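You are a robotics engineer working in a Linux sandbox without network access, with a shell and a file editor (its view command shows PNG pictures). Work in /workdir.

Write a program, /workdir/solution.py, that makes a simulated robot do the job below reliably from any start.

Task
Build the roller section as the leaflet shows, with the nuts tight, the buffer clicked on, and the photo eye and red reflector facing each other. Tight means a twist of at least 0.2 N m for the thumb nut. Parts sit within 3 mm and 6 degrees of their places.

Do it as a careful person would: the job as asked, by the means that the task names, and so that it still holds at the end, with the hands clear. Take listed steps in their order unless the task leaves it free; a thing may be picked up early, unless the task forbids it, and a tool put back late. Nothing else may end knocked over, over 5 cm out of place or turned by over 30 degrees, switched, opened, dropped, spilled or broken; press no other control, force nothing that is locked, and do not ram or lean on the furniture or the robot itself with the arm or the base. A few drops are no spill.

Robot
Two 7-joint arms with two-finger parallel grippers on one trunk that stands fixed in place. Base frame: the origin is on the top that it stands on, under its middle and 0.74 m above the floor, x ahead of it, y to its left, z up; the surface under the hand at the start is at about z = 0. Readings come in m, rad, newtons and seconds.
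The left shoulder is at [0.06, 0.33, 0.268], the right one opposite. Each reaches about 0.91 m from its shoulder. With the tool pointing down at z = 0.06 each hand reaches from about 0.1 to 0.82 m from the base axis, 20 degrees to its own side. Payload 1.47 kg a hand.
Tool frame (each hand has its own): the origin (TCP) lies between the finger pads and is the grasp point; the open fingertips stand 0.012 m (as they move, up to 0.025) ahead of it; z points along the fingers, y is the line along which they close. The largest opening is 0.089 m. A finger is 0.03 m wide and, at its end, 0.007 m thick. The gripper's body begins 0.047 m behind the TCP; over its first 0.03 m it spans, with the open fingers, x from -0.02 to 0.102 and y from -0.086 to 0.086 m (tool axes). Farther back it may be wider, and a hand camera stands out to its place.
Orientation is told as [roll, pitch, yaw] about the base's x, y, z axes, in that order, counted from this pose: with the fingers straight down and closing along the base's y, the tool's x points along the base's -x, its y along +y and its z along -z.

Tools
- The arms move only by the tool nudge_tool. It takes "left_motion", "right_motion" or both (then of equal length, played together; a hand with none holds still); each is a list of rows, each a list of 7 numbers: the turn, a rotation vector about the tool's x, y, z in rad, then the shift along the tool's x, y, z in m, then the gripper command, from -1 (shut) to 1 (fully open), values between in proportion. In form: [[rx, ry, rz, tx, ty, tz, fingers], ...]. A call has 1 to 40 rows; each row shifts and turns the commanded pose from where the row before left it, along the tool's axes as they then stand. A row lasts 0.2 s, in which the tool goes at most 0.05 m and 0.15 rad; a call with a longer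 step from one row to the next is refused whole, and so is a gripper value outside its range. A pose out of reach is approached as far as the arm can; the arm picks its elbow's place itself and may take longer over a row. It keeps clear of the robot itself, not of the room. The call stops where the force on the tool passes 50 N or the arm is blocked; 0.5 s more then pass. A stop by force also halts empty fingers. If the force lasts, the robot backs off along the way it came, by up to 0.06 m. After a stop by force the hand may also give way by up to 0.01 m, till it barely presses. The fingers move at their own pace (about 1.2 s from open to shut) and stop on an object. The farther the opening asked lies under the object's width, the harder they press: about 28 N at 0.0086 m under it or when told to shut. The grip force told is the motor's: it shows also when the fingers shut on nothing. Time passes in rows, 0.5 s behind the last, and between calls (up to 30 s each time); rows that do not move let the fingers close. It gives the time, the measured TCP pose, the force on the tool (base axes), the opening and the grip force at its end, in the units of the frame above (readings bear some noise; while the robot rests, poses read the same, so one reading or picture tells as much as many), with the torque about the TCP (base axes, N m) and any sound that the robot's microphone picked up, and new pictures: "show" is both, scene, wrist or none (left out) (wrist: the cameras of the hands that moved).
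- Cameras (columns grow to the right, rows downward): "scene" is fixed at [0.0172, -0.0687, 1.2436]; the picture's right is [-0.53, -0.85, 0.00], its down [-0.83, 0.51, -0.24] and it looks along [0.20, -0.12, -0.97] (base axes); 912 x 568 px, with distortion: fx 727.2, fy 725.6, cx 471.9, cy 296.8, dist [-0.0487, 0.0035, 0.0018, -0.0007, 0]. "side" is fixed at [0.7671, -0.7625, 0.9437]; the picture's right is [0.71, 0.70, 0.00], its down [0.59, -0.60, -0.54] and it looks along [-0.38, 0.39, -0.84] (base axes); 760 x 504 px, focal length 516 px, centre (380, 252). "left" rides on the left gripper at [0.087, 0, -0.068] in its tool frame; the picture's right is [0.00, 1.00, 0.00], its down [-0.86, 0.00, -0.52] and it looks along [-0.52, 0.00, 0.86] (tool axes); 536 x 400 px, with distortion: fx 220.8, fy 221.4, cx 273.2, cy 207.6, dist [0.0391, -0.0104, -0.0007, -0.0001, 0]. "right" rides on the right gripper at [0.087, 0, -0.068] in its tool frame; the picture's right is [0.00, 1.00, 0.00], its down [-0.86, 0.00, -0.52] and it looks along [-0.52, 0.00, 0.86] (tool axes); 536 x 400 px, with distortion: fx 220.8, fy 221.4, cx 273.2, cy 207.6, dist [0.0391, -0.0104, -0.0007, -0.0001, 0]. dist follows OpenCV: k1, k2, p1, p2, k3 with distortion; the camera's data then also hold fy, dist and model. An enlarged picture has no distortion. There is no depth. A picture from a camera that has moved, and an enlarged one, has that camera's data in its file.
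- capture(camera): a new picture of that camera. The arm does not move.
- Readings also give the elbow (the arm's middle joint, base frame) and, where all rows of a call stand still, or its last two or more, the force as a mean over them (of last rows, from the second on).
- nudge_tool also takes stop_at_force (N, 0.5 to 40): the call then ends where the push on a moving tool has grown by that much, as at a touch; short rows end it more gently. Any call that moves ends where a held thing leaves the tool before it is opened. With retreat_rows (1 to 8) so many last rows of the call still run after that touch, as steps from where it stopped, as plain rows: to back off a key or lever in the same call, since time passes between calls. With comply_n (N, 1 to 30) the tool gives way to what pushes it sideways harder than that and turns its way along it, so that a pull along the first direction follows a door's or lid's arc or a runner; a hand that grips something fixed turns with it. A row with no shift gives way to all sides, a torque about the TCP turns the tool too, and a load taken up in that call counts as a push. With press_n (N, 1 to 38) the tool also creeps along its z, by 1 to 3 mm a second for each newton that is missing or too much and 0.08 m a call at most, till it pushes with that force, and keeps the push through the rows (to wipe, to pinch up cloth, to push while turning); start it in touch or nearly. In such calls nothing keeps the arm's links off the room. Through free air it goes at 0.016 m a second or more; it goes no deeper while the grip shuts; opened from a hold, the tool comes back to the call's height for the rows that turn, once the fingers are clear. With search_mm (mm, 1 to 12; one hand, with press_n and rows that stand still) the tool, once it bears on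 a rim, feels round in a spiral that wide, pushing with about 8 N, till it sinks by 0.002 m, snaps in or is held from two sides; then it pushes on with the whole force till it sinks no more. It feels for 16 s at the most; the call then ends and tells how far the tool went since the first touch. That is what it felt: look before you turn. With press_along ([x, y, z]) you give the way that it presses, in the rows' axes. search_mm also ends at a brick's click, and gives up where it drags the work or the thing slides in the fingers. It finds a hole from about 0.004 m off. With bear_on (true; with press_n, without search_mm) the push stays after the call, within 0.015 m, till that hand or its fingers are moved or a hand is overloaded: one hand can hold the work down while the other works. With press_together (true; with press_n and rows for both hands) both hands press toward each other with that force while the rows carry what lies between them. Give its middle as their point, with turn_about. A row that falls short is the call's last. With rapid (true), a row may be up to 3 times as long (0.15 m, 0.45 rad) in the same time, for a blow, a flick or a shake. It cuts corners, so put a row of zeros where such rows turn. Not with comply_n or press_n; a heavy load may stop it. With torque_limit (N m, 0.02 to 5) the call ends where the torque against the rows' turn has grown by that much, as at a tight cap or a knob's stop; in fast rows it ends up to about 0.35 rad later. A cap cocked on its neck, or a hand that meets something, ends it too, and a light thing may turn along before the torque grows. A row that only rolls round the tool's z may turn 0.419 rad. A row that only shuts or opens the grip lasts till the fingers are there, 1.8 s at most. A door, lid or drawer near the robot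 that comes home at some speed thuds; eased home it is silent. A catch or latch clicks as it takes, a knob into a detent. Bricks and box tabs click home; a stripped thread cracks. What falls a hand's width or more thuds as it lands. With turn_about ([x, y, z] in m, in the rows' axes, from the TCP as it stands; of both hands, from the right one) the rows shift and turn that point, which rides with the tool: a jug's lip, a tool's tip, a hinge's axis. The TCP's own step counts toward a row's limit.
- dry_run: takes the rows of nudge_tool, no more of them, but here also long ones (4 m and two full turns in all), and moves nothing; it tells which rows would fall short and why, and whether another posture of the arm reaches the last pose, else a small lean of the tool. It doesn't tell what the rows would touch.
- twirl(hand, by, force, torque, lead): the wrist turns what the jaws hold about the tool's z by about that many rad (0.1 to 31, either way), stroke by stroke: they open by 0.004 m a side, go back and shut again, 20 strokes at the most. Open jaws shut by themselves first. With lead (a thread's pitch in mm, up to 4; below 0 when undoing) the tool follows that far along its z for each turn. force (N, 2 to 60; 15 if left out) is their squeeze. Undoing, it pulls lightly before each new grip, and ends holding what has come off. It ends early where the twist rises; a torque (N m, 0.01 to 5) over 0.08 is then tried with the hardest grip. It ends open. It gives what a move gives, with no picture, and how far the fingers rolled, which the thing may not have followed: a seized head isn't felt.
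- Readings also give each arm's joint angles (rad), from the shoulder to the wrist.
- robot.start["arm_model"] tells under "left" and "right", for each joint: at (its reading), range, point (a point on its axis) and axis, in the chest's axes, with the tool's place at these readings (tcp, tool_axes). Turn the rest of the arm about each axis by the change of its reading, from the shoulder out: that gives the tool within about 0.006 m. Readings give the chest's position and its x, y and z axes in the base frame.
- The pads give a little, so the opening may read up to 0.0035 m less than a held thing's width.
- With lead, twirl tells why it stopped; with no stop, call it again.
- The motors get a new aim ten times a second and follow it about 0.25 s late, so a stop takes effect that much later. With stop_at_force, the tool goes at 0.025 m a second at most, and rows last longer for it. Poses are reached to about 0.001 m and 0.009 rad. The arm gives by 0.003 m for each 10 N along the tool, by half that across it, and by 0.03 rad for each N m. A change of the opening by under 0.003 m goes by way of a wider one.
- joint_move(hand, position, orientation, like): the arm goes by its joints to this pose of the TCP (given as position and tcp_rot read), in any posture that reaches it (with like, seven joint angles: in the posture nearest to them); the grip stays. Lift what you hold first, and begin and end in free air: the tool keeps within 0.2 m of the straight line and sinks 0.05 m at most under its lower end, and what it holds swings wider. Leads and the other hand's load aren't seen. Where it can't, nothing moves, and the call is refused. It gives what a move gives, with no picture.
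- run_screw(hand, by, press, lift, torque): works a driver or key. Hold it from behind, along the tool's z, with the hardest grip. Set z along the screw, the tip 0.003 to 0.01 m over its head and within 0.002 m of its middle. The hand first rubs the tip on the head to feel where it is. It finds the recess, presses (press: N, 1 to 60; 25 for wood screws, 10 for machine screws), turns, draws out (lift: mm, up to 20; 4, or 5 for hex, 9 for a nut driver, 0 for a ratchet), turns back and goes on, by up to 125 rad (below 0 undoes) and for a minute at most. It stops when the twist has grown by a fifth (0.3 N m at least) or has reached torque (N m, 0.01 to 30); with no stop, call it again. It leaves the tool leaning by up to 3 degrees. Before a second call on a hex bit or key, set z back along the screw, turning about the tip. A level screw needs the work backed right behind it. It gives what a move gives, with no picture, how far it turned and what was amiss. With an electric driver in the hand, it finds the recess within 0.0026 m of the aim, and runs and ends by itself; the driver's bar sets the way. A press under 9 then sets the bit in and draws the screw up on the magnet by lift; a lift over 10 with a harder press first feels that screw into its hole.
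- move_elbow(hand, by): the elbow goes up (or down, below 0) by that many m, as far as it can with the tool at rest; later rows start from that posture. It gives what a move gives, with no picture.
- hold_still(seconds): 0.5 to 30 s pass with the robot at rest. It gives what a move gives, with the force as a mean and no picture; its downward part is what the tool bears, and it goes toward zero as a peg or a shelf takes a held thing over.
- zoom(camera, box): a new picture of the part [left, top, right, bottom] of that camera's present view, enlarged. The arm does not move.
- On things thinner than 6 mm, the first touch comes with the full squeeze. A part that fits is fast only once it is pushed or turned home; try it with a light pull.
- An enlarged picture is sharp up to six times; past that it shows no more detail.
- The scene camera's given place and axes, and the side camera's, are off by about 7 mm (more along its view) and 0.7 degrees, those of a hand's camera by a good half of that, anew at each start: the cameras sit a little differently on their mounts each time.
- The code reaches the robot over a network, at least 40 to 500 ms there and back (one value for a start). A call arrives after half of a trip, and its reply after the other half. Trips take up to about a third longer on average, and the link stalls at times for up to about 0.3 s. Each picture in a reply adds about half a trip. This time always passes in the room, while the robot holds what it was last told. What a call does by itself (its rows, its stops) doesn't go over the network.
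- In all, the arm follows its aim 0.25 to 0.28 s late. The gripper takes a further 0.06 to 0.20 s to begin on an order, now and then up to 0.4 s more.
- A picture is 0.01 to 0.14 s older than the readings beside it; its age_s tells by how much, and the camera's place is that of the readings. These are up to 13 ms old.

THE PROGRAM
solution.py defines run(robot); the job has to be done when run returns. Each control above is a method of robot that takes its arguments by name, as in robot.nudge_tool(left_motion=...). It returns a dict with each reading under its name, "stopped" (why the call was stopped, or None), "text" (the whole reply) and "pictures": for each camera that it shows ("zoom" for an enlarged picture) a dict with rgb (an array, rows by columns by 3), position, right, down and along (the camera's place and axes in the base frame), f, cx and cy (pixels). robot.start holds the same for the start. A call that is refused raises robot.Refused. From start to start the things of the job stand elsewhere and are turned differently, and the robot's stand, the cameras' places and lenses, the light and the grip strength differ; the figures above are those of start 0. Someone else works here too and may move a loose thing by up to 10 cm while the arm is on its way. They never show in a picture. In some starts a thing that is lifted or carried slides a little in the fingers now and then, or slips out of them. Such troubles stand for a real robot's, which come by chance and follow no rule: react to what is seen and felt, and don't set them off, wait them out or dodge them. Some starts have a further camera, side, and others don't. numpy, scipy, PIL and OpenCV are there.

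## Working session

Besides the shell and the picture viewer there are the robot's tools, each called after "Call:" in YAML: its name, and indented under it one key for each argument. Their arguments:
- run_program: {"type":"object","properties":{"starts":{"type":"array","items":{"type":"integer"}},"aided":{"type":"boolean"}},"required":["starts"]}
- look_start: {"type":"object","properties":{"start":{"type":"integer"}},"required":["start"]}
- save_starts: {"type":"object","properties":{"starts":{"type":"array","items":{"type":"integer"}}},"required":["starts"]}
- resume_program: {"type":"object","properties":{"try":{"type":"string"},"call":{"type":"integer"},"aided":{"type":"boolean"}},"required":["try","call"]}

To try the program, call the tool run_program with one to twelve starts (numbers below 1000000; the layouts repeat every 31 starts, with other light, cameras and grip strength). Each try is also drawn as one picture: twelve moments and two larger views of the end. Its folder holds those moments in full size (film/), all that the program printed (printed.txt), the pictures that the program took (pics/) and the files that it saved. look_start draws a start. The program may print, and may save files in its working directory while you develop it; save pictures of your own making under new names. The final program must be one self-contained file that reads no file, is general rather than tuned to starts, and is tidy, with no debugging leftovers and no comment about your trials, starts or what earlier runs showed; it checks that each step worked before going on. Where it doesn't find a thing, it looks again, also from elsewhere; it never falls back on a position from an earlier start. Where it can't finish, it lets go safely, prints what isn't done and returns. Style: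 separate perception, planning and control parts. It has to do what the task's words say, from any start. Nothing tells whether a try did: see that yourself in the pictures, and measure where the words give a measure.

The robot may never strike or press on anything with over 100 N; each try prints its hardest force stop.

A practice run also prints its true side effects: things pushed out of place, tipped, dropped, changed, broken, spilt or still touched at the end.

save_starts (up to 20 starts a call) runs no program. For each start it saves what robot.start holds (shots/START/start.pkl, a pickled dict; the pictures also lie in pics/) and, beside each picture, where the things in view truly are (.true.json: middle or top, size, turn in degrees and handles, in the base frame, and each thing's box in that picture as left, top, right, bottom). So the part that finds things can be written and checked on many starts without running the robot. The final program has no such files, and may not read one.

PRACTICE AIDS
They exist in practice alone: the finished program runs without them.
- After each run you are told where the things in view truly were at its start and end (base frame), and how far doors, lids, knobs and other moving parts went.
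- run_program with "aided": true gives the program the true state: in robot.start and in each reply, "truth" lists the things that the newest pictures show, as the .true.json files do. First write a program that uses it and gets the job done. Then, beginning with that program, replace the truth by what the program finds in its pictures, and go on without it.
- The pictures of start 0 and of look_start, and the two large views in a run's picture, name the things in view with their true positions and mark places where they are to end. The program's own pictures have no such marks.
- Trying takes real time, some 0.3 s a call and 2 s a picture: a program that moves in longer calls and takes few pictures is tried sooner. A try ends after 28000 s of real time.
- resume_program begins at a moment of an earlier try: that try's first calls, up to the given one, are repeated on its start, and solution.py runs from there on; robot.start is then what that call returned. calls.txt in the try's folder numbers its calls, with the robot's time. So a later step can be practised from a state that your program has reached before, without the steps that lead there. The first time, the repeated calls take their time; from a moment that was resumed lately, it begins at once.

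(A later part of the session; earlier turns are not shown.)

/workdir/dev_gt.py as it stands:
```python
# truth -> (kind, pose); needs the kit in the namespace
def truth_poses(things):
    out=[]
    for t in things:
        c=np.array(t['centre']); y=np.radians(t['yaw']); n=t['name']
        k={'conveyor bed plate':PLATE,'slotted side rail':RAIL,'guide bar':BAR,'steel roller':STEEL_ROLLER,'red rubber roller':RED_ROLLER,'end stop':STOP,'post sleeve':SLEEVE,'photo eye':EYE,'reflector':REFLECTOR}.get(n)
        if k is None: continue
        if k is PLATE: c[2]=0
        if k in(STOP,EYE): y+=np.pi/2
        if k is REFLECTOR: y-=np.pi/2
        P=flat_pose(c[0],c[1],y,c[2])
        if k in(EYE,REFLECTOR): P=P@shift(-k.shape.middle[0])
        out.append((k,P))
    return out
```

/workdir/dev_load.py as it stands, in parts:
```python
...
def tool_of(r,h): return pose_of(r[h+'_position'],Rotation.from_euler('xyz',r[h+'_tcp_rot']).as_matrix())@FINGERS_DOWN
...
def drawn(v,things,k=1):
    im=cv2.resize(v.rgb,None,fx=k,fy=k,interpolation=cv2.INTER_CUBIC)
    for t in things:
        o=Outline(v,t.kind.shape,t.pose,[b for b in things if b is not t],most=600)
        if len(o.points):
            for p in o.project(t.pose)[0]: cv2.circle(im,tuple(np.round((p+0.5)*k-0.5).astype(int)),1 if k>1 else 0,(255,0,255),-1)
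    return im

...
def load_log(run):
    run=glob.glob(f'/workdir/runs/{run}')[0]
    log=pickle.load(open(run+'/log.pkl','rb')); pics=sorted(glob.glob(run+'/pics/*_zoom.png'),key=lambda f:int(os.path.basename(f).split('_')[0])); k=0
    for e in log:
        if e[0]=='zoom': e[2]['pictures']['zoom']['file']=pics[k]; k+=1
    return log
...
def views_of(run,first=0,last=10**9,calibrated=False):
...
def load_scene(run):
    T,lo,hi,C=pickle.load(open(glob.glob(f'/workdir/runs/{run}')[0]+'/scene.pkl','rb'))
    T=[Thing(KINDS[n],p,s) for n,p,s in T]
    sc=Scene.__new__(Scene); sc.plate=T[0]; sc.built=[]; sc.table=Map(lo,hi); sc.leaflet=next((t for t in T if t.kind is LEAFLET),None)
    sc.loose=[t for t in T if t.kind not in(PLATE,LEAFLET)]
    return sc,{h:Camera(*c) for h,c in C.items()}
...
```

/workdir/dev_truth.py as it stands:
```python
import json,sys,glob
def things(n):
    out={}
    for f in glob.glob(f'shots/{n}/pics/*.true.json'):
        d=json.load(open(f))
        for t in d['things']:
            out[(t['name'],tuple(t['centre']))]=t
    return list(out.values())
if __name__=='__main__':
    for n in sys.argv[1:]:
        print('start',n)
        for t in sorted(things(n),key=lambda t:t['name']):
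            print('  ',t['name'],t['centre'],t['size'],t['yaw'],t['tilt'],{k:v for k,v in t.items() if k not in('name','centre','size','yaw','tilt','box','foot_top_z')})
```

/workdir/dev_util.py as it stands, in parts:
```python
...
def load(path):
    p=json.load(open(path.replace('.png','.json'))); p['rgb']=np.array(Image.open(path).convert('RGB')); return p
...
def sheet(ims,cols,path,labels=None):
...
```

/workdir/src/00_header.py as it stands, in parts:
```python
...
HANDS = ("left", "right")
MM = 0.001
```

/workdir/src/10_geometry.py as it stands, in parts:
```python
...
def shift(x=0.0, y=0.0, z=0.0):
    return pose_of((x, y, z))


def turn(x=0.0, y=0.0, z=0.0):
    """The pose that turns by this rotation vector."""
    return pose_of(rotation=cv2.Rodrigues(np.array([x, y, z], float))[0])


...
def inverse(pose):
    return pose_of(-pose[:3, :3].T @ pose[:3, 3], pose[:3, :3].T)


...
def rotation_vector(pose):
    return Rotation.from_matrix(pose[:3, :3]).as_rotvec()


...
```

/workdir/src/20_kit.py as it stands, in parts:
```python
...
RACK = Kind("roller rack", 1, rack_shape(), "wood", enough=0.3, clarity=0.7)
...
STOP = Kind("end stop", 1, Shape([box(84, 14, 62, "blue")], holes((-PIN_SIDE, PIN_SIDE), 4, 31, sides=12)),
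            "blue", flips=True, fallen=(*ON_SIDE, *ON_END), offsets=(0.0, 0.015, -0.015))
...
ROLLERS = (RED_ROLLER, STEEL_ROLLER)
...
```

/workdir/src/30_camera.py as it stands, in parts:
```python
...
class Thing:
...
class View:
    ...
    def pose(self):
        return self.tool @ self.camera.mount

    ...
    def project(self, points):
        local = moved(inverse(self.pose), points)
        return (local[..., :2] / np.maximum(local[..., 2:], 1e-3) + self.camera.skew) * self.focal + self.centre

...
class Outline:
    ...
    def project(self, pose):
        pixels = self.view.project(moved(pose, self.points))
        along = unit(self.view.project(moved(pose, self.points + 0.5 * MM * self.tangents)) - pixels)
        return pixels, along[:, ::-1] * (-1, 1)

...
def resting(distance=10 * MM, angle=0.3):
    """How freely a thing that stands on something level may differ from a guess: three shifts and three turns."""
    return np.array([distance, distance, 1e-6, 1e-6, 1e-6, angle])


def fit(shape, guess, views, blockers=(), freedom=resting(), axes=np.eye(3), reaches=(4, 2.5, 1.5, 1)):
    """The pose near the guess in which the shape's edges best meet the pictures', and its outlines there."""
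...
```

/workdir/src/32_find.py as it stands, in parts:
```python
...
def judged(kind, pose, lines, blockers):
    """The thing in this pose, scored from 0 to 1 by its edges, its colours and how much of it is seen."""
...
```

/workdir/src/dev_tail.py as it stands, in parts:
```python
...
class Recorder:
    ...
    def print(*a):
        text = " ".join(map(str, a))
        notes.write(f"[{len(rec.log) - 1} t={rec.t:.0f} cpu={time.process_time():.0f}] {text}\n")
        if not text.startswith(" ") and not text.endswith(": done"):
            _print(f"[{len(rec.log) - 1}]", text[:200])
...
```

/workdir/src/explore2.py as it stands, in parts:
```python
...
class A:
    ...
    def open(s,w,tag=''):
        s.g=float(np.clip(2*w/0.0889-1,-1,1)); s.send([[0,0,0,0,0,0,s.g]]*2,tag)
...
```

Call:
run_program:
  starts: [9,5,1,2]
  aided: true

```text
start 9: the program ran to its end; ended at 1753 s after 660 calls; force stops 0; side effects: none; picture: runs/015_start9/film.png
truly, at the start (base frame, m): conveyor bed plate middle [0.434, -0.022, 0.046], turned -92.0 degrees; slotted side rail middle [0.283, -0.244, 0.018], turned 2.0 degrees; guide bar middle [0.46, -0.48, 0.009], turned -6.0 degrees; slotted side rail middle [0.365, -0.348, 0.018], turned -177.0 degrees; guide bar middle [0.483, -0.423, 0.009], turned 0.0 degrees; steel roller middle [0.466, 0.501, 0.016], turned -54.0 degrees; steel roller middle [0.396, 0.305, 0.022], turned -88.0 degrees; steel roller middle [0.535, 0.309, 0.022], turned -88.0 degrees; red rubber roller middle [0.442, 0.306, 0.022], turned -88.0 degrees; steel roller middle [0.349, 0.303, 0.022], turned -88.0 degrees; red rubber roller middle [0.489, 0.308, 0.022], turned -88.0 degrees; end stop middle [0.276, 0.444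, 0.031], turned -84.0 degrees; post sleeve middle [0.178, -0.299, 0.028], turned -80.0 degrees; post sleeve middle [0.483, -0.244, 0.028], turned 143.0 degrees; photo eye middle [0.263, -0.136, 0.011], turned -153.0 degrees; reflector middle [0.183, 0.288, 0.011], turned 172.0 degrees
truly, at the end (base frame, m): conveyor bed plate middle [0.432, -0.021, 0.046], turned -92.0 degrees; slotted side rail middle [0.363, -0.004, 0.028], turned 89.0 degrees; guide bar middle [0.363, -0.002, 0.055], turned 89.0 degrees; slotted side rail middle [0.503, -0.007, 0.028], turned -92.0 degrees; guide bar middle [0.503, -0.006, 0.055], turned 88.0 degrees; steel roller middle [0.435, 0.11, 0.038], turned -1.0 degrees; steel roller middle [0.43, -0.074, 0.038], turned -1.0 degrees; steel roller middle [0.433, 0.064, 0.038], turned -1.0 degrees; red rubber roller middle [0.431, -0.028, 0.038], turned -1.0 degrees; steel roller middle [0.434, 0.018, 0.038], turned -1.0 degrees; red rubber roller middle [0.429, -0.12, 0.038], turned 179.0 degrees; end stop middle [0.428, -0.188, 0.041], turned -91.0 degrees; post sleeve middle [0.178, -0.299, 0.028], turned -80.0 degrees; post sleeve middle [0.483, -0.244, 0.028], turned 143.0 degrees; photo eye middle [0.263, -0.136, 0.011], turned -153.0 degrees; reflector middle [0.183, 0.288, 0.011], turned 172.0 degrees
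[39] stock lacking: [] weak: [('leaflet', 0.5)]
[103] steel roller in slot 2: the fingers met something above the steel roller
[109] steel roller in slot 2: the fingers met something above the steel roller
[132] steel roller in slot 3: the fingers met something above the steel roller
[139] steel roller in slot 3: the fingers met something above the steel roller
[146] steel roller in slot 3: the fingers met something above the steel roller
[152] steel roller in slot 3: the fingers met something above the steel roller
[251] guide bar 1: the fingers did not close on the guide bar
[255] guide bar: no longer where it was
[306] the plate was not recognised
[425] buffer: the left arm did not get where it should (it fell short)
[451] buffer: no buffer was found
[477] buffer: no buffer was found
[503] buffer: no buffer was found
[529] buffer: no buffer was found
[555] buffer: no buffer was found
[581] buffer: no buffer was found
[607] buffer: no buffer was found
[633] buffer: no buffer was found
[659] buffer: no buffer was found
[660] Not finished: buffer could not be built in
[660] end; built 15 t 1753 cpu 244

start 5: the program ran to its end; ended at 1112 s after 461 calls; force stops 0; side effects: section nut is still touched; picture: runs/015_start5/film.png
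truly, at the start (base frame, m): conveyor bed plate middle [0.421, -0.048, 0.046], turned -84.0 degrees; slotted side rail middle [0.388, -0.289, 0.018], turned 3.0 degrees; guide bar middle [0.365, -0.399, 0.009], turned -2.0 degrees; slotted side rail middle [0.358, -0.348, 0.018], turned -3.0 degrees; guide bar middle [0.548, -0.479, 0.009], turned -8.0 degrees; steel roller middle [0.202, 0.272, 0.022], turned -88.0 degrees; steel roller middle [0.295, 0.274, 0.022], turned -88.0 degrees; steel roller middle [0.645, 0.364, 0.016], turned -9.0 degrees; red rubber roller middle [0.308, 0.481, 0.016], turned -178.0 degrees; steel roller middle [0.249, 0.273, 0.022], turned -88.0 degrees; red rubber roller middle [0.388, 0.277, 0.022], turned -88.0 degrees; end stop middle [0.247, 0.414, 0.031], turned -86.0 degrees; post sleeve middle [0.247, -0.035, 0.028], turned 22.0 degrees; post sleeve middle [0.133, -0.121, 0.028], turned -32.0 degrees; photo eye middle [0.096, 0.033, 0.011], turned -25.0 degrees; reflector middle [0.091, 0.222, 0.011], turned -165.0 degrees
truly, at the end (base frame, m): conveyor bed plate middle [0.419, -0.049, 0.046], turned -84.0 degrees; slotted side rail middle [0.348, -0.039, 0.028], turned 96.0 degrees; guide bar middle [0.349, -0.04, 0.055], turned 96.0 degrees; slotted side rail middle [0.488, -0.024, 0.028], turned 96.0 degrees; guide bar middle [0.487, -0.024, 0.055], turned 96.0 degrees; steel roller middle [0.424, -0.1, 0.038], turned 6.0 degrees; steel roller middle [0.41, 0.038, 0.038], turned 6.0 degrees; steel roller middle [0.406, 0.083, 0.038], turned 6.0 degrees; red rubber roller middle [0.43, -0.146, 0.038], turned -174.0 degrees; steel roller middle [0.415, -0.008, 0.038], turned 6.0 degrees; red rubber roller middle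 [0.42, -0.054, 0.038], turned 6.0 degrees; end stop middle [0.247, 0.414, 0.031], turned -86.0 degrees; post sleeve middle [0.247, -0.035, 0.028], turned 22.0 degrees; post sleeve middle [0.133, -0.121, 0.028], turned -32.0 degrees; photo eye middle [0.096, 0.033, 0.011], turned -25.0 degrees; reflector middle [0.091, 0.222, 0.011], turned -165.0 degrees
[39] stock lacking: [] weak: []
[132] steel roller in slot 3: the right arm did not get where it should (it fell short)
[157] steel roller in slot 3: the left arm did not get where it should (stopped in row 6 (left hand): the held thing left the tool; the commanded pose is now the measured one)
[200] steel roller in slot 3: the left arm did not get where it should (stopped in row 9 (left hand): the held thing left the tool; the commanded pose is now the measured one)
[251] steel roller in slot 5: the right arm did not get where it should (it fell short)
[375] thumb nut 1: the right arm did not get where it should (it fell short)
[413] the plate was not recognised
[425] the plate was not recognised
[437] the plate was not recognised
[450] the plate was not recognised
[461] thumb nut 1: the thumb nut does not go into its place
[461] Not finished: recovery with a load is not written
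[461] end; built 10 t 1112 cpu 174

start 1: the program ran to its end; ended at 1082 s after 409 calls; force stops 0; side effects: section nut is still touched; picture: runs/015_start1/film.png
truly, at the start (base frame, m): conveyor bed plate middle [0.426, -0.009, 0.046], turned -93.0 degrees; slotted side rail middle [0.28, -0.251, 0.018], turned -1.0 degrees; guide bar middle [0.261, -0.426, 0.009], turned -2.0 degrees; slotted side rail middle [0.472, -0.32, 0.018], turned 170.0 degrees; guide bar middle [0.359, -0.385, 0.009], turned 0.0 degrees; steel roller middle [0.254, 0.311, 0.022], turned -95.0 degrees; steel roller middle [0.159, 0.466, 0.016], turned 85.0 degrees; steel roller middle [0.485, 0.292, 0.022], turned -95.0 degrees; red rubber roller middle [0.443, 0.434, 0.016], turned 173.0 degrees; steel roller middle [0.073, 0.156, 0.016], turned -90.0 degrees; red rubber roller middle [0.439, 0.296, 0.022], turned -95.0 degrees; end stop middle [0.253, 0.461, 0.031], turned -57.0 degrees; post sleeve middle [0.247, -0.211, 0.028], turned -105.0 degrees; post sleeve middle [0.26, -0.144, 0.028], turned 53.0 degrees; photo eye middle [0.206, -0.163, 0.011], turned 83.0 degrees; reflector middle [0.19, 0.081, 0.011], turned 63.0 degrees
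truly, at the end (base frame, m): conveyor bed plate middle [0.424, -0.01, 0.046], turned -92.0 degrees; slotted side rail middle [0.354, 0.008, 0.028], turned 88.0 degrees; guide bar middle [0.355, 0.009, 0.055], turned 88.0 degrees; slotted side rail middle [0.495, 0.003, 0.028], turned -92.0 degrees; guide bar middle [0.495, 0.005, 0.055], turned 88.0 degrees; steel roller middle [0.426, 0.121, 0.038], turned 178.0 degrees; steel roller middle [0.421, -0.063, 0.038], turned -2.0 degrees; steel roller middle [0.428, 0.075, 0.038], turned -2.0 degrees; red rubber roller middle [0.424, -0.017, 0.038], turned 178.0 degrees; steel roller middle [0.426, 0.029, 0.038], turned 178.0 degrees; red rubber roller middle [0.42, -0.11, 0.038], turned -2.0 degrees; end stop middle [0.253, 0.461, 0.031], turned -57.0 degrees; post sleeve middle [0.247, -0.211, 0.028], turned -105.0 degrees; post sleeve middle [0.26, -0.144, 0.028], turned 53.0 degrees; photo eye middle [0.206, -0.163, 0.011], turned 83.0 degrees; reflector middle [0.19, 0.081, 0.011], turned 63.0 degrees
[39] stock lacking: [] weak: []
[309] the plate was not recognised
[318] thumb nut 1: the left arm did not get where it should (it fell short)
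[409] thumb nut 1: the thumb nut does not go into its place
[409] Not finished: recovery with a load is not written
[409] end; built 10 t 1082 cpu 130

start 2: the program ran to its end; ended at 1247 s after 497 calls; force stops 0; side effects: section nut is still touched; picture: runs/015_start2/film.png
truly, at the start (base frame, m): conveyor bed plate middle [0.424, 0.198, 0.046], turned -90.0 degrees; slotted side rail middle [0.383, -0.046, 0.018], turned 2.0 degrees; guide bar middle [0.42, -0.151, 0.009], turned 5.0 degrees; slotted side rail middle [0.296, -0.093, 0.018], turned -2.0 degrees; guide bar middle [0.344, -0.238, 0.009], turned 166.0 degrees; steel roller middle [0.141, 0.501, 0.016], turned -101.0 degrees; steel roller middle [0.338, 0.5, 0.022], turned -90.0 degrees; steel roller middle [0.571, 0.512, 0.016], turned -83.0 degrees; red rubber roller middle [0.384, 0.5, 0.022], turned -90.0 degrees; steel roller middle [0.291, 0.5, 0.022], turned -90.0 degrees; red rubber roller middle [0.345, 0.746, 0.016], turned 36.0 degrees; end stop middle [0.228, 0.644, 0.031], turned -104.0 degrees; post sleeve middle [0.061, 0.151, 0.028], turned -144.0 degrees; post sleeve middle [0.076, 0.192, 0.028], turned 95.0 degrees; photo eye middle [0.165, 0.388, 0.011], turned -155.0 degrees; reflector middle [0.21, 0.133, 0.011], turned 170.0 degrees
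truly, at the end (base frame, m): conveyor bed plate middle [0.423, 0.198, 0.046], turned -90.0 degrees; slotted side rail middle [0.493, 0.214, 0.028], turned 90.0 degrees; guide bar middle [0.494, 0.215, 0.055], turned -90.0 degrees; slotted side rail middle [0.353, 0.215, 0.028], turned 90.0 degrees; guide bar middle [0.354, 0.215, 0.055], turned 90.0 degrees; steel roller middle [0.424, 0.238, 0.038], turned 180.0 degrees; steel roller middle [0.424, 0.146, 0.038], turned 180.0 degrees; steel roller middle [0.424, 0.33, 0.038], turned 180.0 degrees; red rubber roller middle [0.422, 0.099, 0.038], turned 180.0 degrees; steel roller middle [0.423, 0.284, 0.038], turned 180.0 degrees; red rubber roller middle [0.422, 0.192, 0.038], turned 0.0 degrees; end stop middle [0.228, 0.644, 0.031], turned -104.0 degrees; post sleeve middle [0.061, 0.151, 0.028], turned -144.0 degrees; post sleeve middle [0.076, 0.192, 0.028], turned 95.0 degrees; photo eye middle [0.165, 0.388, 0.011], turned -155.0 degrees; reflector middle [0.21, 0.133, 0.011], turned 170.0 degrees
[39] stock lacking: [] weak: []
[102] steel roller in slot 2: the fingers met something above the steel roller
[126] steel roller in slot 3: the fingers met something above the steel roller
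[133] steel roller in slot 3: the fingers met something above the steel roller
[375] thumb nut 2: the left arm did not get where it should (it fell short)
[497] thumb nut 2: the thumb nut does not go into its place
[497] Not finished: recovery with a load is not written
[497] end; built 11 t 1247 cpu 154
```

```bash
cd /workdir && cat > dev_trace.py <<'EOF'
import sys,pickle,glob,numpy as np
run=glob.glob('/workdir/runs/'+sys.argv[1])[0]; a,b=int(sys.argv[2]),int(sys.argv[3])
log=pickle.load(open(run+'/log.pkl','rb'))
notes={}
for l in open(run+'/notes.txt'):
    if l.startswith('['): notes.setdefault(int(l[1:].split()[0]),[]).append(l.split('] ',1)[1].strip())
f=lambda v,k=1,d=1:'['+' '.join(f'{x*k:.{d}f}' for x in v)+']'
for i in range(a,min(b+1,len(log))):
    n,kw,r=log[i]; h=kw.get('hand') or kw.get('camera') or ('left' if 'left_motion' in kw else 'right')
    o={k:v for k,v in kw.items() if k not in('left_motion','right_motion','hand','camera','press_along','box')}
    s=f'{i} {n[:5]} {h[0]}'
    if h+'_motion' in kw:
        m=np.array(kw[h+'_motion']); s+=f' {len(m)}r d{f(m[:,3:6].sum(0),1000)} g{(m[-1,6]+1)*44.45:.0f}'
    s+=' '+' '.join(f'{k}={v}' for k,v in o.items())
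    if h+'_position' in r:
        s+=f" -> t{r['t']:.0f} {f(r[h+'_position'],1000)} {f(r[h+'_tcp_rot'],1,3)} F{f(r[h+'_ft_force'])} T{f(r[h+'_torque'],1,2)} o{r[h+'_opening']*1000:.1f}"
        if len(sys.argv)>4: s+=' q'+f(r[h+'_joint angles'],1,2)
    if r.get('stopped'): s+=' STOP '+r['stopped'][:130]
    if r.get('sound'): s+=' SOUND '+str(r['sound'])
    if n=='dry_run': s+=' '+r['text'][:100].replace('\n',' ')
    print(s)
    for l in notes.get(i,[]): print('    #',l)
EOF
cat > tr <<'EOF'
#!/bin/sh
cd /workdir; python3 dev_trace.py "$@"
EOF
chmod +x tr; cat runs/015_start9/notes.txt | head -50;  ./tr 015_start9 96 118
```

```text
[39 t=101 cpu=45] stock lacking: [] weak: [('leaflet', 0.5)]
[58 t=174 cpu=49]   verify 0.87 [0.9 0.7 0.6]
[58 t=174 cpu=49] side rail 1: done
[80 t=226 cpu=52]   verify 0.9 [-1.   0.5  1.6]
[80 t=226 cpu=52] side rail 2: done
[97 t=266 cpu=58]   verify 0.81 [ 0.4 -0.7  0.2]
[97 t=266 cpu=58] steel roller in slot 1: done
[103 t=281 cpu=62] steel roller in slot 2: the fingers met something above the steel roller
[109 t=295 cpu=66] steel roller in slot 2: the fingers met something above the steel roller
[127 t=328 cpu=72]   verify 0.86 [-0.7  0.1  0.9]
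[127 t=328 cpu=72] steel roller in slot 2: done
[132 t=341 cpu=74] steel roller in slot 3: the fingers met something above the steel roller
[139 t=354 cpu=77] steel roller in slot 3: the fingers met something above the steel roller
[146 t=368 cpu=80] steel roller in slot 3: the fingers met something above the steel roller
[152 t=381 cpu=84] steel roller in slot 3: the fingers met something above the steel roller
[169 t=412 cpu=88]   verify 0.82 [0.1 0.9 1. ]
[169 t=412 cpu=88] steel roller in slot 3: done
[203 t=490 cpu=107]   verify 0.9 [ 0.5 -0.2  0.2]
[203 t=490 cpu=107] red roller in slot 4: done
[222 t=524 cpu=110]   verify 0.71 [ 0.4 -0.4 -1.5]
[222 t=524 cpu=110] steel roller in slot 5: done
[242 t=559 cpu=113]   verify 0.93 [-0.   0.1 -0.2]
[242 t=559 cpu=113] red roller in slot 6: done
[251 t=585 cpu=115] guide bar 1: the fingers did not close on the guide bar
[255 t=590 cpu=116] guide bar: no longer where it was
[276 t=632 cpu=122]   verify 1.01 [ 0.   1.4 -2.9]
[276 t=632 cpu=122] guide bar 1: done
[294 t=666 cpu=124]   verify 1.03 [ 0.   0.2 -3.3]
[294 t=666 cpu=124] guide bar 2: done
[306 t=698 cpu=129] the plate was not recognised
[314 t=791 cpu=130]   verify 0.51 [-1.  -1.3 -1.8]
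[314 t=791 cpu=130] thumb nut 1: done
[334 t=898 cpu=134]   verify 0.54 [-0.5 -0.9  1.1]
[334 t=898 cpu=134] thumb nut 2: done
[355 t=1020 cpu=138]   verify 0.55 [0.4 1.6 2.4]
[355 t=1020 cpu=138] thumb nut 3: done
[389 t=1162 cpu=148]   verify 0.56 [-0.2  1.4  1.8]
[389 t=1162 cpu=148] thumb nut 4: done
[408 t=1204 cpu=150]   verify 1.07 [ 0.4 -0.5 -0.2]
[408 t=1204 cpu=150] end stop: done
[425 t=1241 cpu=153] buffer: the left arm did not get where it should (it fell short)
[451 t=1292 cpu=162] buffer: no buffer was found
[477 t=1348 cpu=173] buffer: no buffer was found
[503 t=1404 cpu=183] buffer: no buffer was found
[529 t=1460 cpu=193] buffer: no buffer was found
[555 t=1517 cpu=204] buffer: no buffer was found
[581 t=1574 cpu=214] buffer: no buffer was found
[607 t=1630 cpu=224] buffer: no buffer was found
[633 t=1687 cpu=234] buffer: no buffer was found
[659 t=1743 cpu=244] buffer: no buffer was found
96 nudge l 5r d[2.6 -1.0 -113.7] g42  -> t266 [437.5 108.9 169.7] [0.000 0.000 3.110] F[0.1 0.5 -0.4] T[0.02 0.00 -0.02] o41.9
97 zoom l 
    # verify 0.81 [ 0.4 -0.7  0.2]
    # steel roller in slot 1: done
98 dry_r l 11r d[53.1 -37.7 113.1] g42  every row is in reach
99 nudge l 14r d[-160.8 -78.5 -0.3] g39  -> t274 [349.7 305.7 170.0] [-0.006 0.000 1.604] F[-0.5 -0.1 0.1] T[0.02 0.01 0.02] o38.4
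100 zoom l 
101 nudge l 4r d[0.7 0.6 69.4] g39  -> t276 [348.3 304.1 100.4] [0.005 0.000 1.604] F[0.0 0.3 -0.7] T[-0.04 0.01 0.04] o38.4
102 nudge l 3r d[-0.8 -1.0 -0.2] g39  -> t278 [349.1 305.1 100.7] [0.003 -0.002 1.604] F[-0.2 0.3 0.0] T[-0.03 0.01 -0.02] o38.4
103 nudge l 7r d[0.1 -0.1 60.1] g39 stop_at_force=6 -> t281 [349.5 305.4 47.0] [0.005 -0.002 1.604] F[-1.8 -0.5 0.3] T[-0.03 0.00 -0.02] o38.4 STOP stopped in row 7 (left hand): the force on the tool changed by as much as was asked; the commanded pose now lies on the row's line
    # steel roller in slot 2: the fingers met something above the steel roller
104 nudge l 5r d[-0.2 0.6 -123.0] g39  -> t283 [349.8 305.7 171.0] [0.003 0.000 1.604] F[-0.1 0.3 0.0] T[0.02 0.01 0.00] o38.4
105 dry_r l 8r d[205.3 62.5 114.4] g39  every row is in reach
106 nudge l 4r d[0.7 0.6 1.0] g39  -> t289 [349.8 304.1 169.7] [0.003 -0.002 1.604] F[0.6 1.2 0.2] T[0.02 0.00 0.02] o38.4
107 zoom l 
108 nudge l 4r d[-1.1 0.4 69.1] g39  -> t292 [348.5 304.5 101.7] [-0.002 -0.002 1.604] F[0.2 -1.0 -1.1] T[0.03 0.02 -0.02] o38.4
109 nudge l 8r d[0.1 0.1 61.1] g39 stop_at_force=6 -> t295 [348.7 305.3 46.0] [-0.004 -0.002 1.604] F[-1.7 -0.7 0.3] T[-0.02 -0.05 0.01] o38.4 STOP stopped in row 8 (left hand): the force on the tool changed by as much as was asked; the commanded pose now lies on the row's line
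    # steel roller in slot 2: the fingers met something above the steel roller
110 nudge l 5r d[-0.2 -0.5 -124.0] g39  -> t297 [348.6 303.7 169.0] [-0.002 -0.002 1.604] F[0.9 -0.4 0.6] T[-0.04 0.00 -0.04] o38.4
111 dry_r l 9r d[127.6 -0.2 112.8] g39  every row is in reach
112 nudge l 8r d[-0.5 -186.2 -0.8] g39  -> t303 [534.9 310.9 169.7] [0.002 0.000 1.597] F[0.8 0.4 -0.4] T[-0.01 0.00 0.03] o38.4
113 zoom l 
114 nudge l 4r d[2.0 -0.6 69.1] g39  -> t306 [536.2 309.5 101.2] [-0.002 -0.002 1.606] F[0.4 -0.1 0.7] T[0.00 0.02 0.03] o38.4
115 nudge l 8r d[0.1 0.1 60.6] g39 stop_at_force=6 -> t309 [536.6 309.6 40.6] [0.000 -0.002 1.606] F[0.9 0.0 1.9] T[-0.01 0.05 -0.02] o38.4
116 nudge l 2r d[0.0 0.0 0.0] g0  -> t311 [536.1 309.1 40.4] [0.000 -0.002 1.604] F[-1.6 -0.2 -0.6] T[0.01 0.03 -0.07] o31.6
117 zoom l 
118 nudge l 6r d[-0.5 1.3 -129.6] g0  -> t314 [534.9 309.4 169.5] [-0.002 0.002 1.590] F[-0.4 0.8 -1.9] T[-0.01 -0.01 0.01] o31.6
```

```bash
cd /workdir && ./tr 015_start9 128 158 | grep -E "stop_at|g0 +->|#" | cut -c1-210; echo;  ./tr 015_start2 84 145 | grep -E "stop_at_force=6|#" | cut -c1-210; echo; ./tr 015_start1 80 250 | grep -E "stop_at_force=6|done" | cut -c1-210;  echo; ./tr 015_start5 80 375 | grep -E "stop_at_force=6|# [a-z]" | grep -v verify | cut -c1-210
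```

```text
132 nudge l 7r d[0.1 -0.1 59.7] g39 stop_at_force=6 -> t341 [396.7 304.1 48.2] [0.000 -0.004 1.606] F[-1.2 0.8 1.4] T[0.00 -0.03 -0.02] o38.7 STOP stopped in row 7 (left hand): the force on the tool changed by 
    # steel roller in slot 3: the fingers met something above the steel roller
139 nudge l 7r d[0.1 0.0 59.8] g39 stop_at_force=6 -> t354 [350.5 304.6 48.4] [-0.002 -0.004 1.604] F[-0.7 0.7 0.9] T[0.03 -0.06 0.01] o38.7 STOP stopped in row 6 (left hand): the force on the tool changed by a
    # steel roller in slot 3: the fingers met something above the steel roller
146 nudge l 7r d[0.1 0.0 60.1] g39 stop_at_force=6 -> t368 [349.8 305.1 46.4] [0.000 -0.002 1.604] F[-0.7 -0.8 0.2] T[0.00 0.00 -0.01] o38.7 STOP stopped in row 7 (left hand): the force on the tool changed by a
    # steel roller in slot 3: the fingers met something above the steel roller
152 nudge l 7r d[0.1 0.0 59.8] g39 stop_at_force=6 -> t381 [349.9 304.1 46.0] [0.000 -0.002 1.604] F[-1.6 -0.8 1.0] T[0.00 0.01 -0.02] o38.7 STOP stopped in row 7 (left hand): the force on the tool changed by a
    # steel roller in slot 3: the fingers met something above the steel roller
158 nudge l 7r d[0.1 0.0 59.8] g39 stop_at_force=6 -> t394 [348.7 304.8 39.8] [0.000 -0.003 1.604] F[-2.4 0.1 1.2] T[0.01 0.02 -0.01] o38.3

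84 nudge l 7r d[-0.1 -0.1 59.8] g56 stop_at_force=6 -> t218 [571.4 511.8 35.0] [0.000 0.002 -1.445] F[-0.1 0.0 0.2] T[0.01 0.01 -0.03] o56.6
    # verify 1.01 [ 0.  -0.2  1.1]
    # steel roller in slot 1: done
102 nudge l 7r d[-0.0 -0.1 59.5] g39 stop_at_force=6 -> t246 [293.2 499.9 49.4] [0.004 0.000 -1.568] F[-0.5 -0.5 -0.7] T[0.02 -0.02 -0.02] o38.7 STOP stopped in row 6 (left hand): the force on the tool changed 
    # steel roller in slot 2: the fingers met something above the steel roller
108 nudge l 7r d[0.1 0.1 59.3] g39 stop_at_force=6 -> t257 [290.2 500.8 41.4] [-0.005 -0.002 -1.575] F[-0.9 -0.7 -0.4] T[-0.04 0.02 -0.06] o38.7
    # verify 0.87 [-0.9 -0.1  0.9]
    # steel roller in slot 2: done
126 nudge l 7r d[0.0 0.0 59.8] g39 stop_at_force=6 -> t285 [338.9 499.7 47.8] [0.000 0.000 -1.574] F[0.5 1.1 0.1] T[0.00 0.01 -0.04] o39.0 STOP stopped in row 6 (left hand): the force on the tool changed by as 
    # steel roller in slot 3: the fingers met something above the steel roller
133 nudge l 7r d[0.0 0.0 59.8] g39 stop_at_force=6 -> t296 [342.9 498.2 50.4] [0.000 0.000 -1.574] F[-0.1 -0.6 0.7] T[-0.02 0.00 -0.03] o39.0 STOP stopped in row 6 (left hand): the force on the tool changed by 
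    # steel roller in slot 3: the fingers met something above the steel roller
139 nudge l 8r d[16.0 -0.0 59.3] g56 stop_at_force=6 -> t312 [141.6 505.4 31.8] [0.001 -0.264 -1.768] F[0.4 -0.2 0.2] T[0.01 -0.01 0.00] o55.7

    # side rail 2: done
104 nudge r 8r d[-0.1 0.0 60.5] g56 stop_at_force=6 -> t296 [253.8 310.8 39.1] [0.000 0.003 -1.655] F[0.3 -1.3 -0.6] T[0.00 0.00 -0.02] o56.3
    # steel roller in slot 1: done
128 nudge l 7r d[0.1 0.0 60.3] g39 stop_at_force=6 -> t340 [486.8 292.4 44.1] [0.002 -0.002 1.489] F[0.5 -0.4 0.1] T[0.01 -0.02 0.01] o39.1 STOP stopped in row 7 (left hand): the force on the tool changed by as
    # steel roller in slot 2: done
153 nudge r 8r d[-15.8 -0.0 59.3] g56 stop_at_force=6 -> t388 [76.4 150.7 35.4] [0.000 0.260 -1.574] F[1.0 0.2 0.1] T[0.01 0.01 0.02] o56.0
169 nudge r 8r d[0.1 0.1 60.5] g56 stop_at_force=6 -> t416 [543.5 -537.2 34.3] [-0.002 -0.002 2.737] F[0.4 -0.1 -0.6] T[-0.02 0.01 -0.02] o55.8
    # steel roller in slot 3: done
188 nudge l 8r d[0.1 -0.1 61.6] g56 stop_at_force=6 -> t454 [445.0 435.3 36.0] [-0.005 0.000 3.030] F[0.0 0.0 0.1] T[-0.02 0.03 0.00] o56.1
    # red roller in slot 4: done
208 nudge l 7r d[29.5 -0.0 51.1] g48 stop_at_force=6 -> t488 [160.1 473.5 31.7] [-0.002 -0.524 -1.653] F[-0.5 -0.4 0.3] T[-0.04 0.01 -0.02] o48.2
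223 nudge l 7r d[-0.1 -0.1 58.9] g56 stop_at_force=6 -> t513 [479.6 501.3 35.3] [0.002 0.003 -2.744] F[0.5 -0.2 -0.2] T[0.02 0.01 -0.05] o56.3
    # steel roller in slot 5: done
242 nudge l 7r d[0.1 0.0 59.8] g56 stop_at_force=6 -> t544 [438.5 295.7 42.5] [0.004 0.003 1.487] F[-0.3 -0.1 1.1] T[0.00 0.00 0.04] o56.0

84 nudge l 7r d[-0.0 0.1 59.8] g56 stop_at_force=6 -> t231 [643.6 364.0 34.4] [-0.002 0.000 2.988] F[-0.1 0.8 -0.2] T[-0.02 0.00 0.01] o56.0
    # steel roller in slot 1: done
103 nudge l 8r d[0.1 -0.1 61.0] g39 stop_at_force=6 -> t270 [294.6 276.3 40.9] [0.002 -0.002 1.599] F[2.4 -1.3 0.7] T[-0.05 0.04 0.02] o39.0
    # steel roller in slot 2: done
    # steel roller in slot 3: the right arm did not get where it should (it fell short)
154 nudge l 7r d[30.2 -0.0 52.3] g39 stop_at_force=6 -> t360 [247.6 278.2 44.9] [0.000 -0.523 1.595] F[1.4 0.6 1.9] T[0.04 0.06 0.02] o38.9
    # steel roller in slot 3: the left arm did not get where it should (stopped in row 6 (left hand): the held thing left the tool; the commanded pose is now the measured one)
180 nudge l 7r d[29.9 -0.1 51.9] g39 stop_at_force=6 -> t404 [246.6 291.6 50.0] [0.003 -0.520 1.593] F[0.1 0.2 0.9] T[0.00 0.00 -0.01] o38.9
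196 nudge l 7r d[0.1 -0.1 60.2] g56 stop_at_force=6 -> t434 [582.4 461.4 35.0] [0.004 -0.002 -1.960] F[0.4 0.5 -1.6] T[0.03 0.02 -0.01] o56.0
    # steel roller in slot 3: the left arm did not get where it should (stopped in row 9 (left hand): the held thing left the tool; the commanded pose is now the measured one)
209 nudge l 7r d[0.0 -0.0 60.1] g56 stop_at_force=6 -> t457 [605.5 338.4 35.9] [0.000 -0.002 -2.174] F[0.5 0.2 0.1] T[0.03 -0.01 -0.01] o56.1
    # steel roller in slot 3: done
229 nudge l 7r d[-0.1 0.1 59.8] g56 stop_at_force=6 -> t488 [387.4 275.7 39.1] [-0.004 0.002 1.599] F[0.1 -0.1 0.3] T[0.00 0.02 0.05] o56.0
    # red roller in slot 4: done
    # steel roller in slot 5: the right arm did not get where it should (it fell short)
269 nudge l 7r d[29.9 0.0 52.0] g56 stop_at_force=6 -> t562 [200.9 266.5 37.8] [0.002 -0.522 1.595] F[0.3 0.3 -0.5] T[0.00 0.00 0.02] o55.7
285 nudge l 7r d[-0.1 0.1 59.2] g56 stop_at_force=6 -> t591 [580.9 441.3 35.0] [-0.002 0.004 -1.965] F[-0.2 -0.4 0.5] T[-0.01 -0.02 -0.02] o55.8
    # steel roller in slot 5: done
303 nudge l 7r d[0.1 0.1 59.8] g56 stop_at_force=6 -> t622 [323.8 481.8 34.8] [-0.002 -0.004 -3.102] F[0.0 0.0 0.2] T[-0.02 -0.02 0.00] o56.2
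    # red roller in slot 6: done
322 nudge r 7r d[0.1 -0.1 60.2] g40 stop_at_force=6 -> t662 [549.6 -479.6 33.5] [0.003 -0.002 3.002] F[0.6 0.7 -1.0] T[0.01 0.00 0.00] o40.1
    # guide bar 1: done
343 nudge r 7r d[0.0 -0.0 59.3] g40 stop_at_force=6 -> t703 [365.8 -400.3 31.7] [0.002 0.000 3.114] F[-0.1 -0.6 -0.6] T[0.01 -0.02 0.00] o40.4
    # guide bar 2: done
361 nudge r 7r d[0.0 0.1 59.1] g51 stop_at_force=6 -> t734 [149.5 67.3 27.9] [-0.002 0.000 -1.745] F[-0.5 -0.8 -1.1] T[-0.01 0.03 -0.02] o51.4
    # thumb nut 1: the right arm did not get where it should (it fell short)
```

```bash
cd /workdir && cat > /tmp/g.py <<'EOF'
exec(open('dev_load.py').read())
ims=[]
for run,ns in (('015_start2',(99,123,130)),('015_start9',(100,136))):
    log=load_log(run)
    sc,_=load_scene(run)
    for n in ns:
        while log[n][0]!='zoom': n+=1
        cams,V=views_of(run,n,n,True); v=V[0]
        G=truth_poses(v.truth); T=[Thing(k,p) for k,p in G if k in ROLLERS]
        print(run,n,v.tool[:3,3]*1000)
        rack=[t for t in sc.loose if t.kind is RACK]
        out=[]
        for t in T:
            if np.linalg.norm(t.pose[:2,3]-v.tool[:2,3])<0.06:
                o=[x for x in T if x is not t]+rack
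                f=judged(t.kind,*fit(t.kind.shape,t.pose,[v],o,resting(4*MM,0.1)),o)
                print('  ',t.kind.name,t.pose[:3,3]*1000,(f.pose-t.pose)[:3,3]*1000,round(f.score,2))
        c=v.project(v.tool[:3,3]*(1,1,0)).astype(int)
        ims.append(drawn(v,T,1)[max(0,c[1]-200):c[1]+160,max(0,c[0]-200):c[0]+200])
sheet(ims,3,'pics/s.png')
EOF
./py /tmp/g.py
```

```text
015_start2 99 [292.1 500.8 168.9]
   steel roller [338. 500.  22.] [-0.06  0.06 -0.  ] 0.85
   steel roller [291. 500.  22.] [ 0.08  0.05 -0.  ] 0.82
015_start2 124 [337.5 498.5 171.5]
   steel roller [338. 500.  22.] [-0.17 -0.15 -0.  ] 0.86
   red roller [384. 500.  22.] [ 0.45 -0.14 -0.  ] 0.88
015_start2 130 [339.5 499.5 167.1]
   steel roller [341. 500.  22.] [0.17 0.39 0.  ] 0.85
   red roller [386. 500.  22.] [ 0.14  0.44 -0.  ] 0.84
015_start9 100 [349.7 305.7 170. ]
   steel roller [396. 305.  22.] [ 0.11 -0.14 -0.  ] 0.85
   steel roller [349. 303.  22.] [ 0.31  0.38 -0.  ] 0.89
015_start9 136 [349.6 306.4 170.4]
   steel roller [396. 304.  22.] [ 0.07  0.39 -0.  ] 0.87
   steel roller [350. 303.  22.] [-0.36  0.44 -0.  ] 0.88
```

View /workdir/pics/s.png

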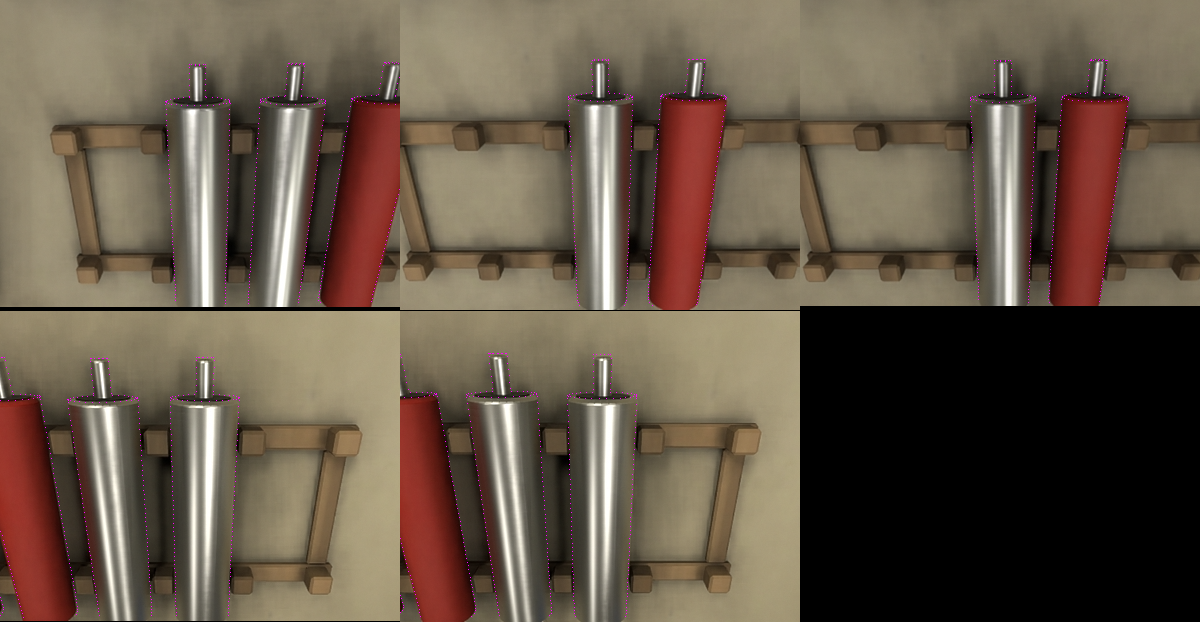

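```bash
cd /workdir && cat > /tmp/g.py <<'EOF'
exec(open('dev_load.py').read())
D=[]
for run in ('015_start1','015_start2','015_start5','015_start9'):
    log=pickle.load(open(f'runs/{run}/log.pkl','rb'))
    cmd={h:tool_of(log[0][2],h) for h in HANDS}; valid={h:True for h in HANDS}; last={h:None for h in HANDS}; meas=dict(cmd)
    for i,(n,kw,r) in enumerate(log):
        if n=='twirl': h=kw['hand']; cmd[h]=tool_of(r,h); meas[h]=cmd[h]; last[h]=None
        if n!='nudge_tool': continue
        h='left' if 'left_motion' in kw else 'right'; m=np.array(kw[h+'_motion']); P=cmd[h]; Q=meas[h]
        for row in m: P=P@shift(*row[3:6])@turn(*row[:3]); Q=Q@shift(*row[3:6])@turn(*row[:3])
        M=tool_of(r,h)
        clean=not r['stopped'] and 'press_n' not in kw and np.linalg.norm(r[h+'_ft_force'])<4
        d=(M-Q)[:3,3]*1000; L=np.abs(m[:,3:6]).sum()*1000
        if clean and np.abs(d).max()<8: D.append((run,i,L,'stop_at_force' in kw,d,last[h],rotation_vector(inverse(Q)@M),np.abs(m[:,:3]).sum())); last[h]=d
        else: last[h]=None
        meas[h]=M; cmd[h]=P
for name,sel in (('still',lambda e:e[2]==0),('tiny<4',lambda e:0<e[2]<4),('4-30',lambda e:4<=e[2]<30),('30-100',lambda e:30<=e[2]<100 and not e[3]),('lower',lambda e:e[3]),('>100',lambda e:e[2]>=100 and e[7]<0.1),('turning',lambda e:e[7]>0.3)):
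    E=[e for e in D if sel(e)]; d=np.array([e[4] for e in E]); Q=[e for e in E if e[5] is not None]
    a=np.array([e[4] for e in Q]); b=np.array([e[5] for e in Q])
    print(name,len(E),'mean',d.mean(0),'sd',d.std(0),'corr with previous step',np.array([np.corrcoef(a[:,k],b[:,k])[0,1] for k in range(3)]),'rot sd mrad',np.array([e[6] for e in E]).std(0)*1000)
EOF
./py /tmp/g.py
```

```text
still 143 mean [-0.02 -0.08  0.01] sd [0.22 0.27 0.34] corr with previous step [-0.2  -0.25 -0.4 ] rot sd mrad [1.33 1.21 1.43]
tiny<4 145 mean [0.08 0.07 0.05] sd [0.62 0.75 0.44] corr with previous step [-0.25 -0.12 -0.13] rot sd mrad [3.   2.62 2.6 ]
4-30 40 mean [ 0.23  0.11 -0.17] sd [0.69 0.74 0.8 ] corr with previous step [-0.56 -0.59 -0.56] rot sd mrad [1.51 1.2  2.27]
30-100 155 mean [ 0.    0.09 -0.32] sd [1.25 1.22 1.4 ] corr with previous step [-0.33 -0.42 -0.26] rot sd mrad [  3.83   3.45 345.04]
lower 76 mean [0.   0.09 0.31] sd [0.96 0.89 1.12] corr with previous step [-0.01  0.02 -0.  ] rot sd mrad [2.24 1.69 1.24]
>100 172 mean [-0.21  0.04 -0.15] sd [1.33 1.36 1.41] corr with previous step [-0.3  -0.23 -0.12] rot sd mrad [2.59 3.5  2.95]
turning 386 mean [-0.02  0.06 -0.09] sd [1.66 1.53 1.76] corr with previous step [-0.29 -0.4  -0.39] rot sd mrad [  3.53   3.4  220.  ]
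```

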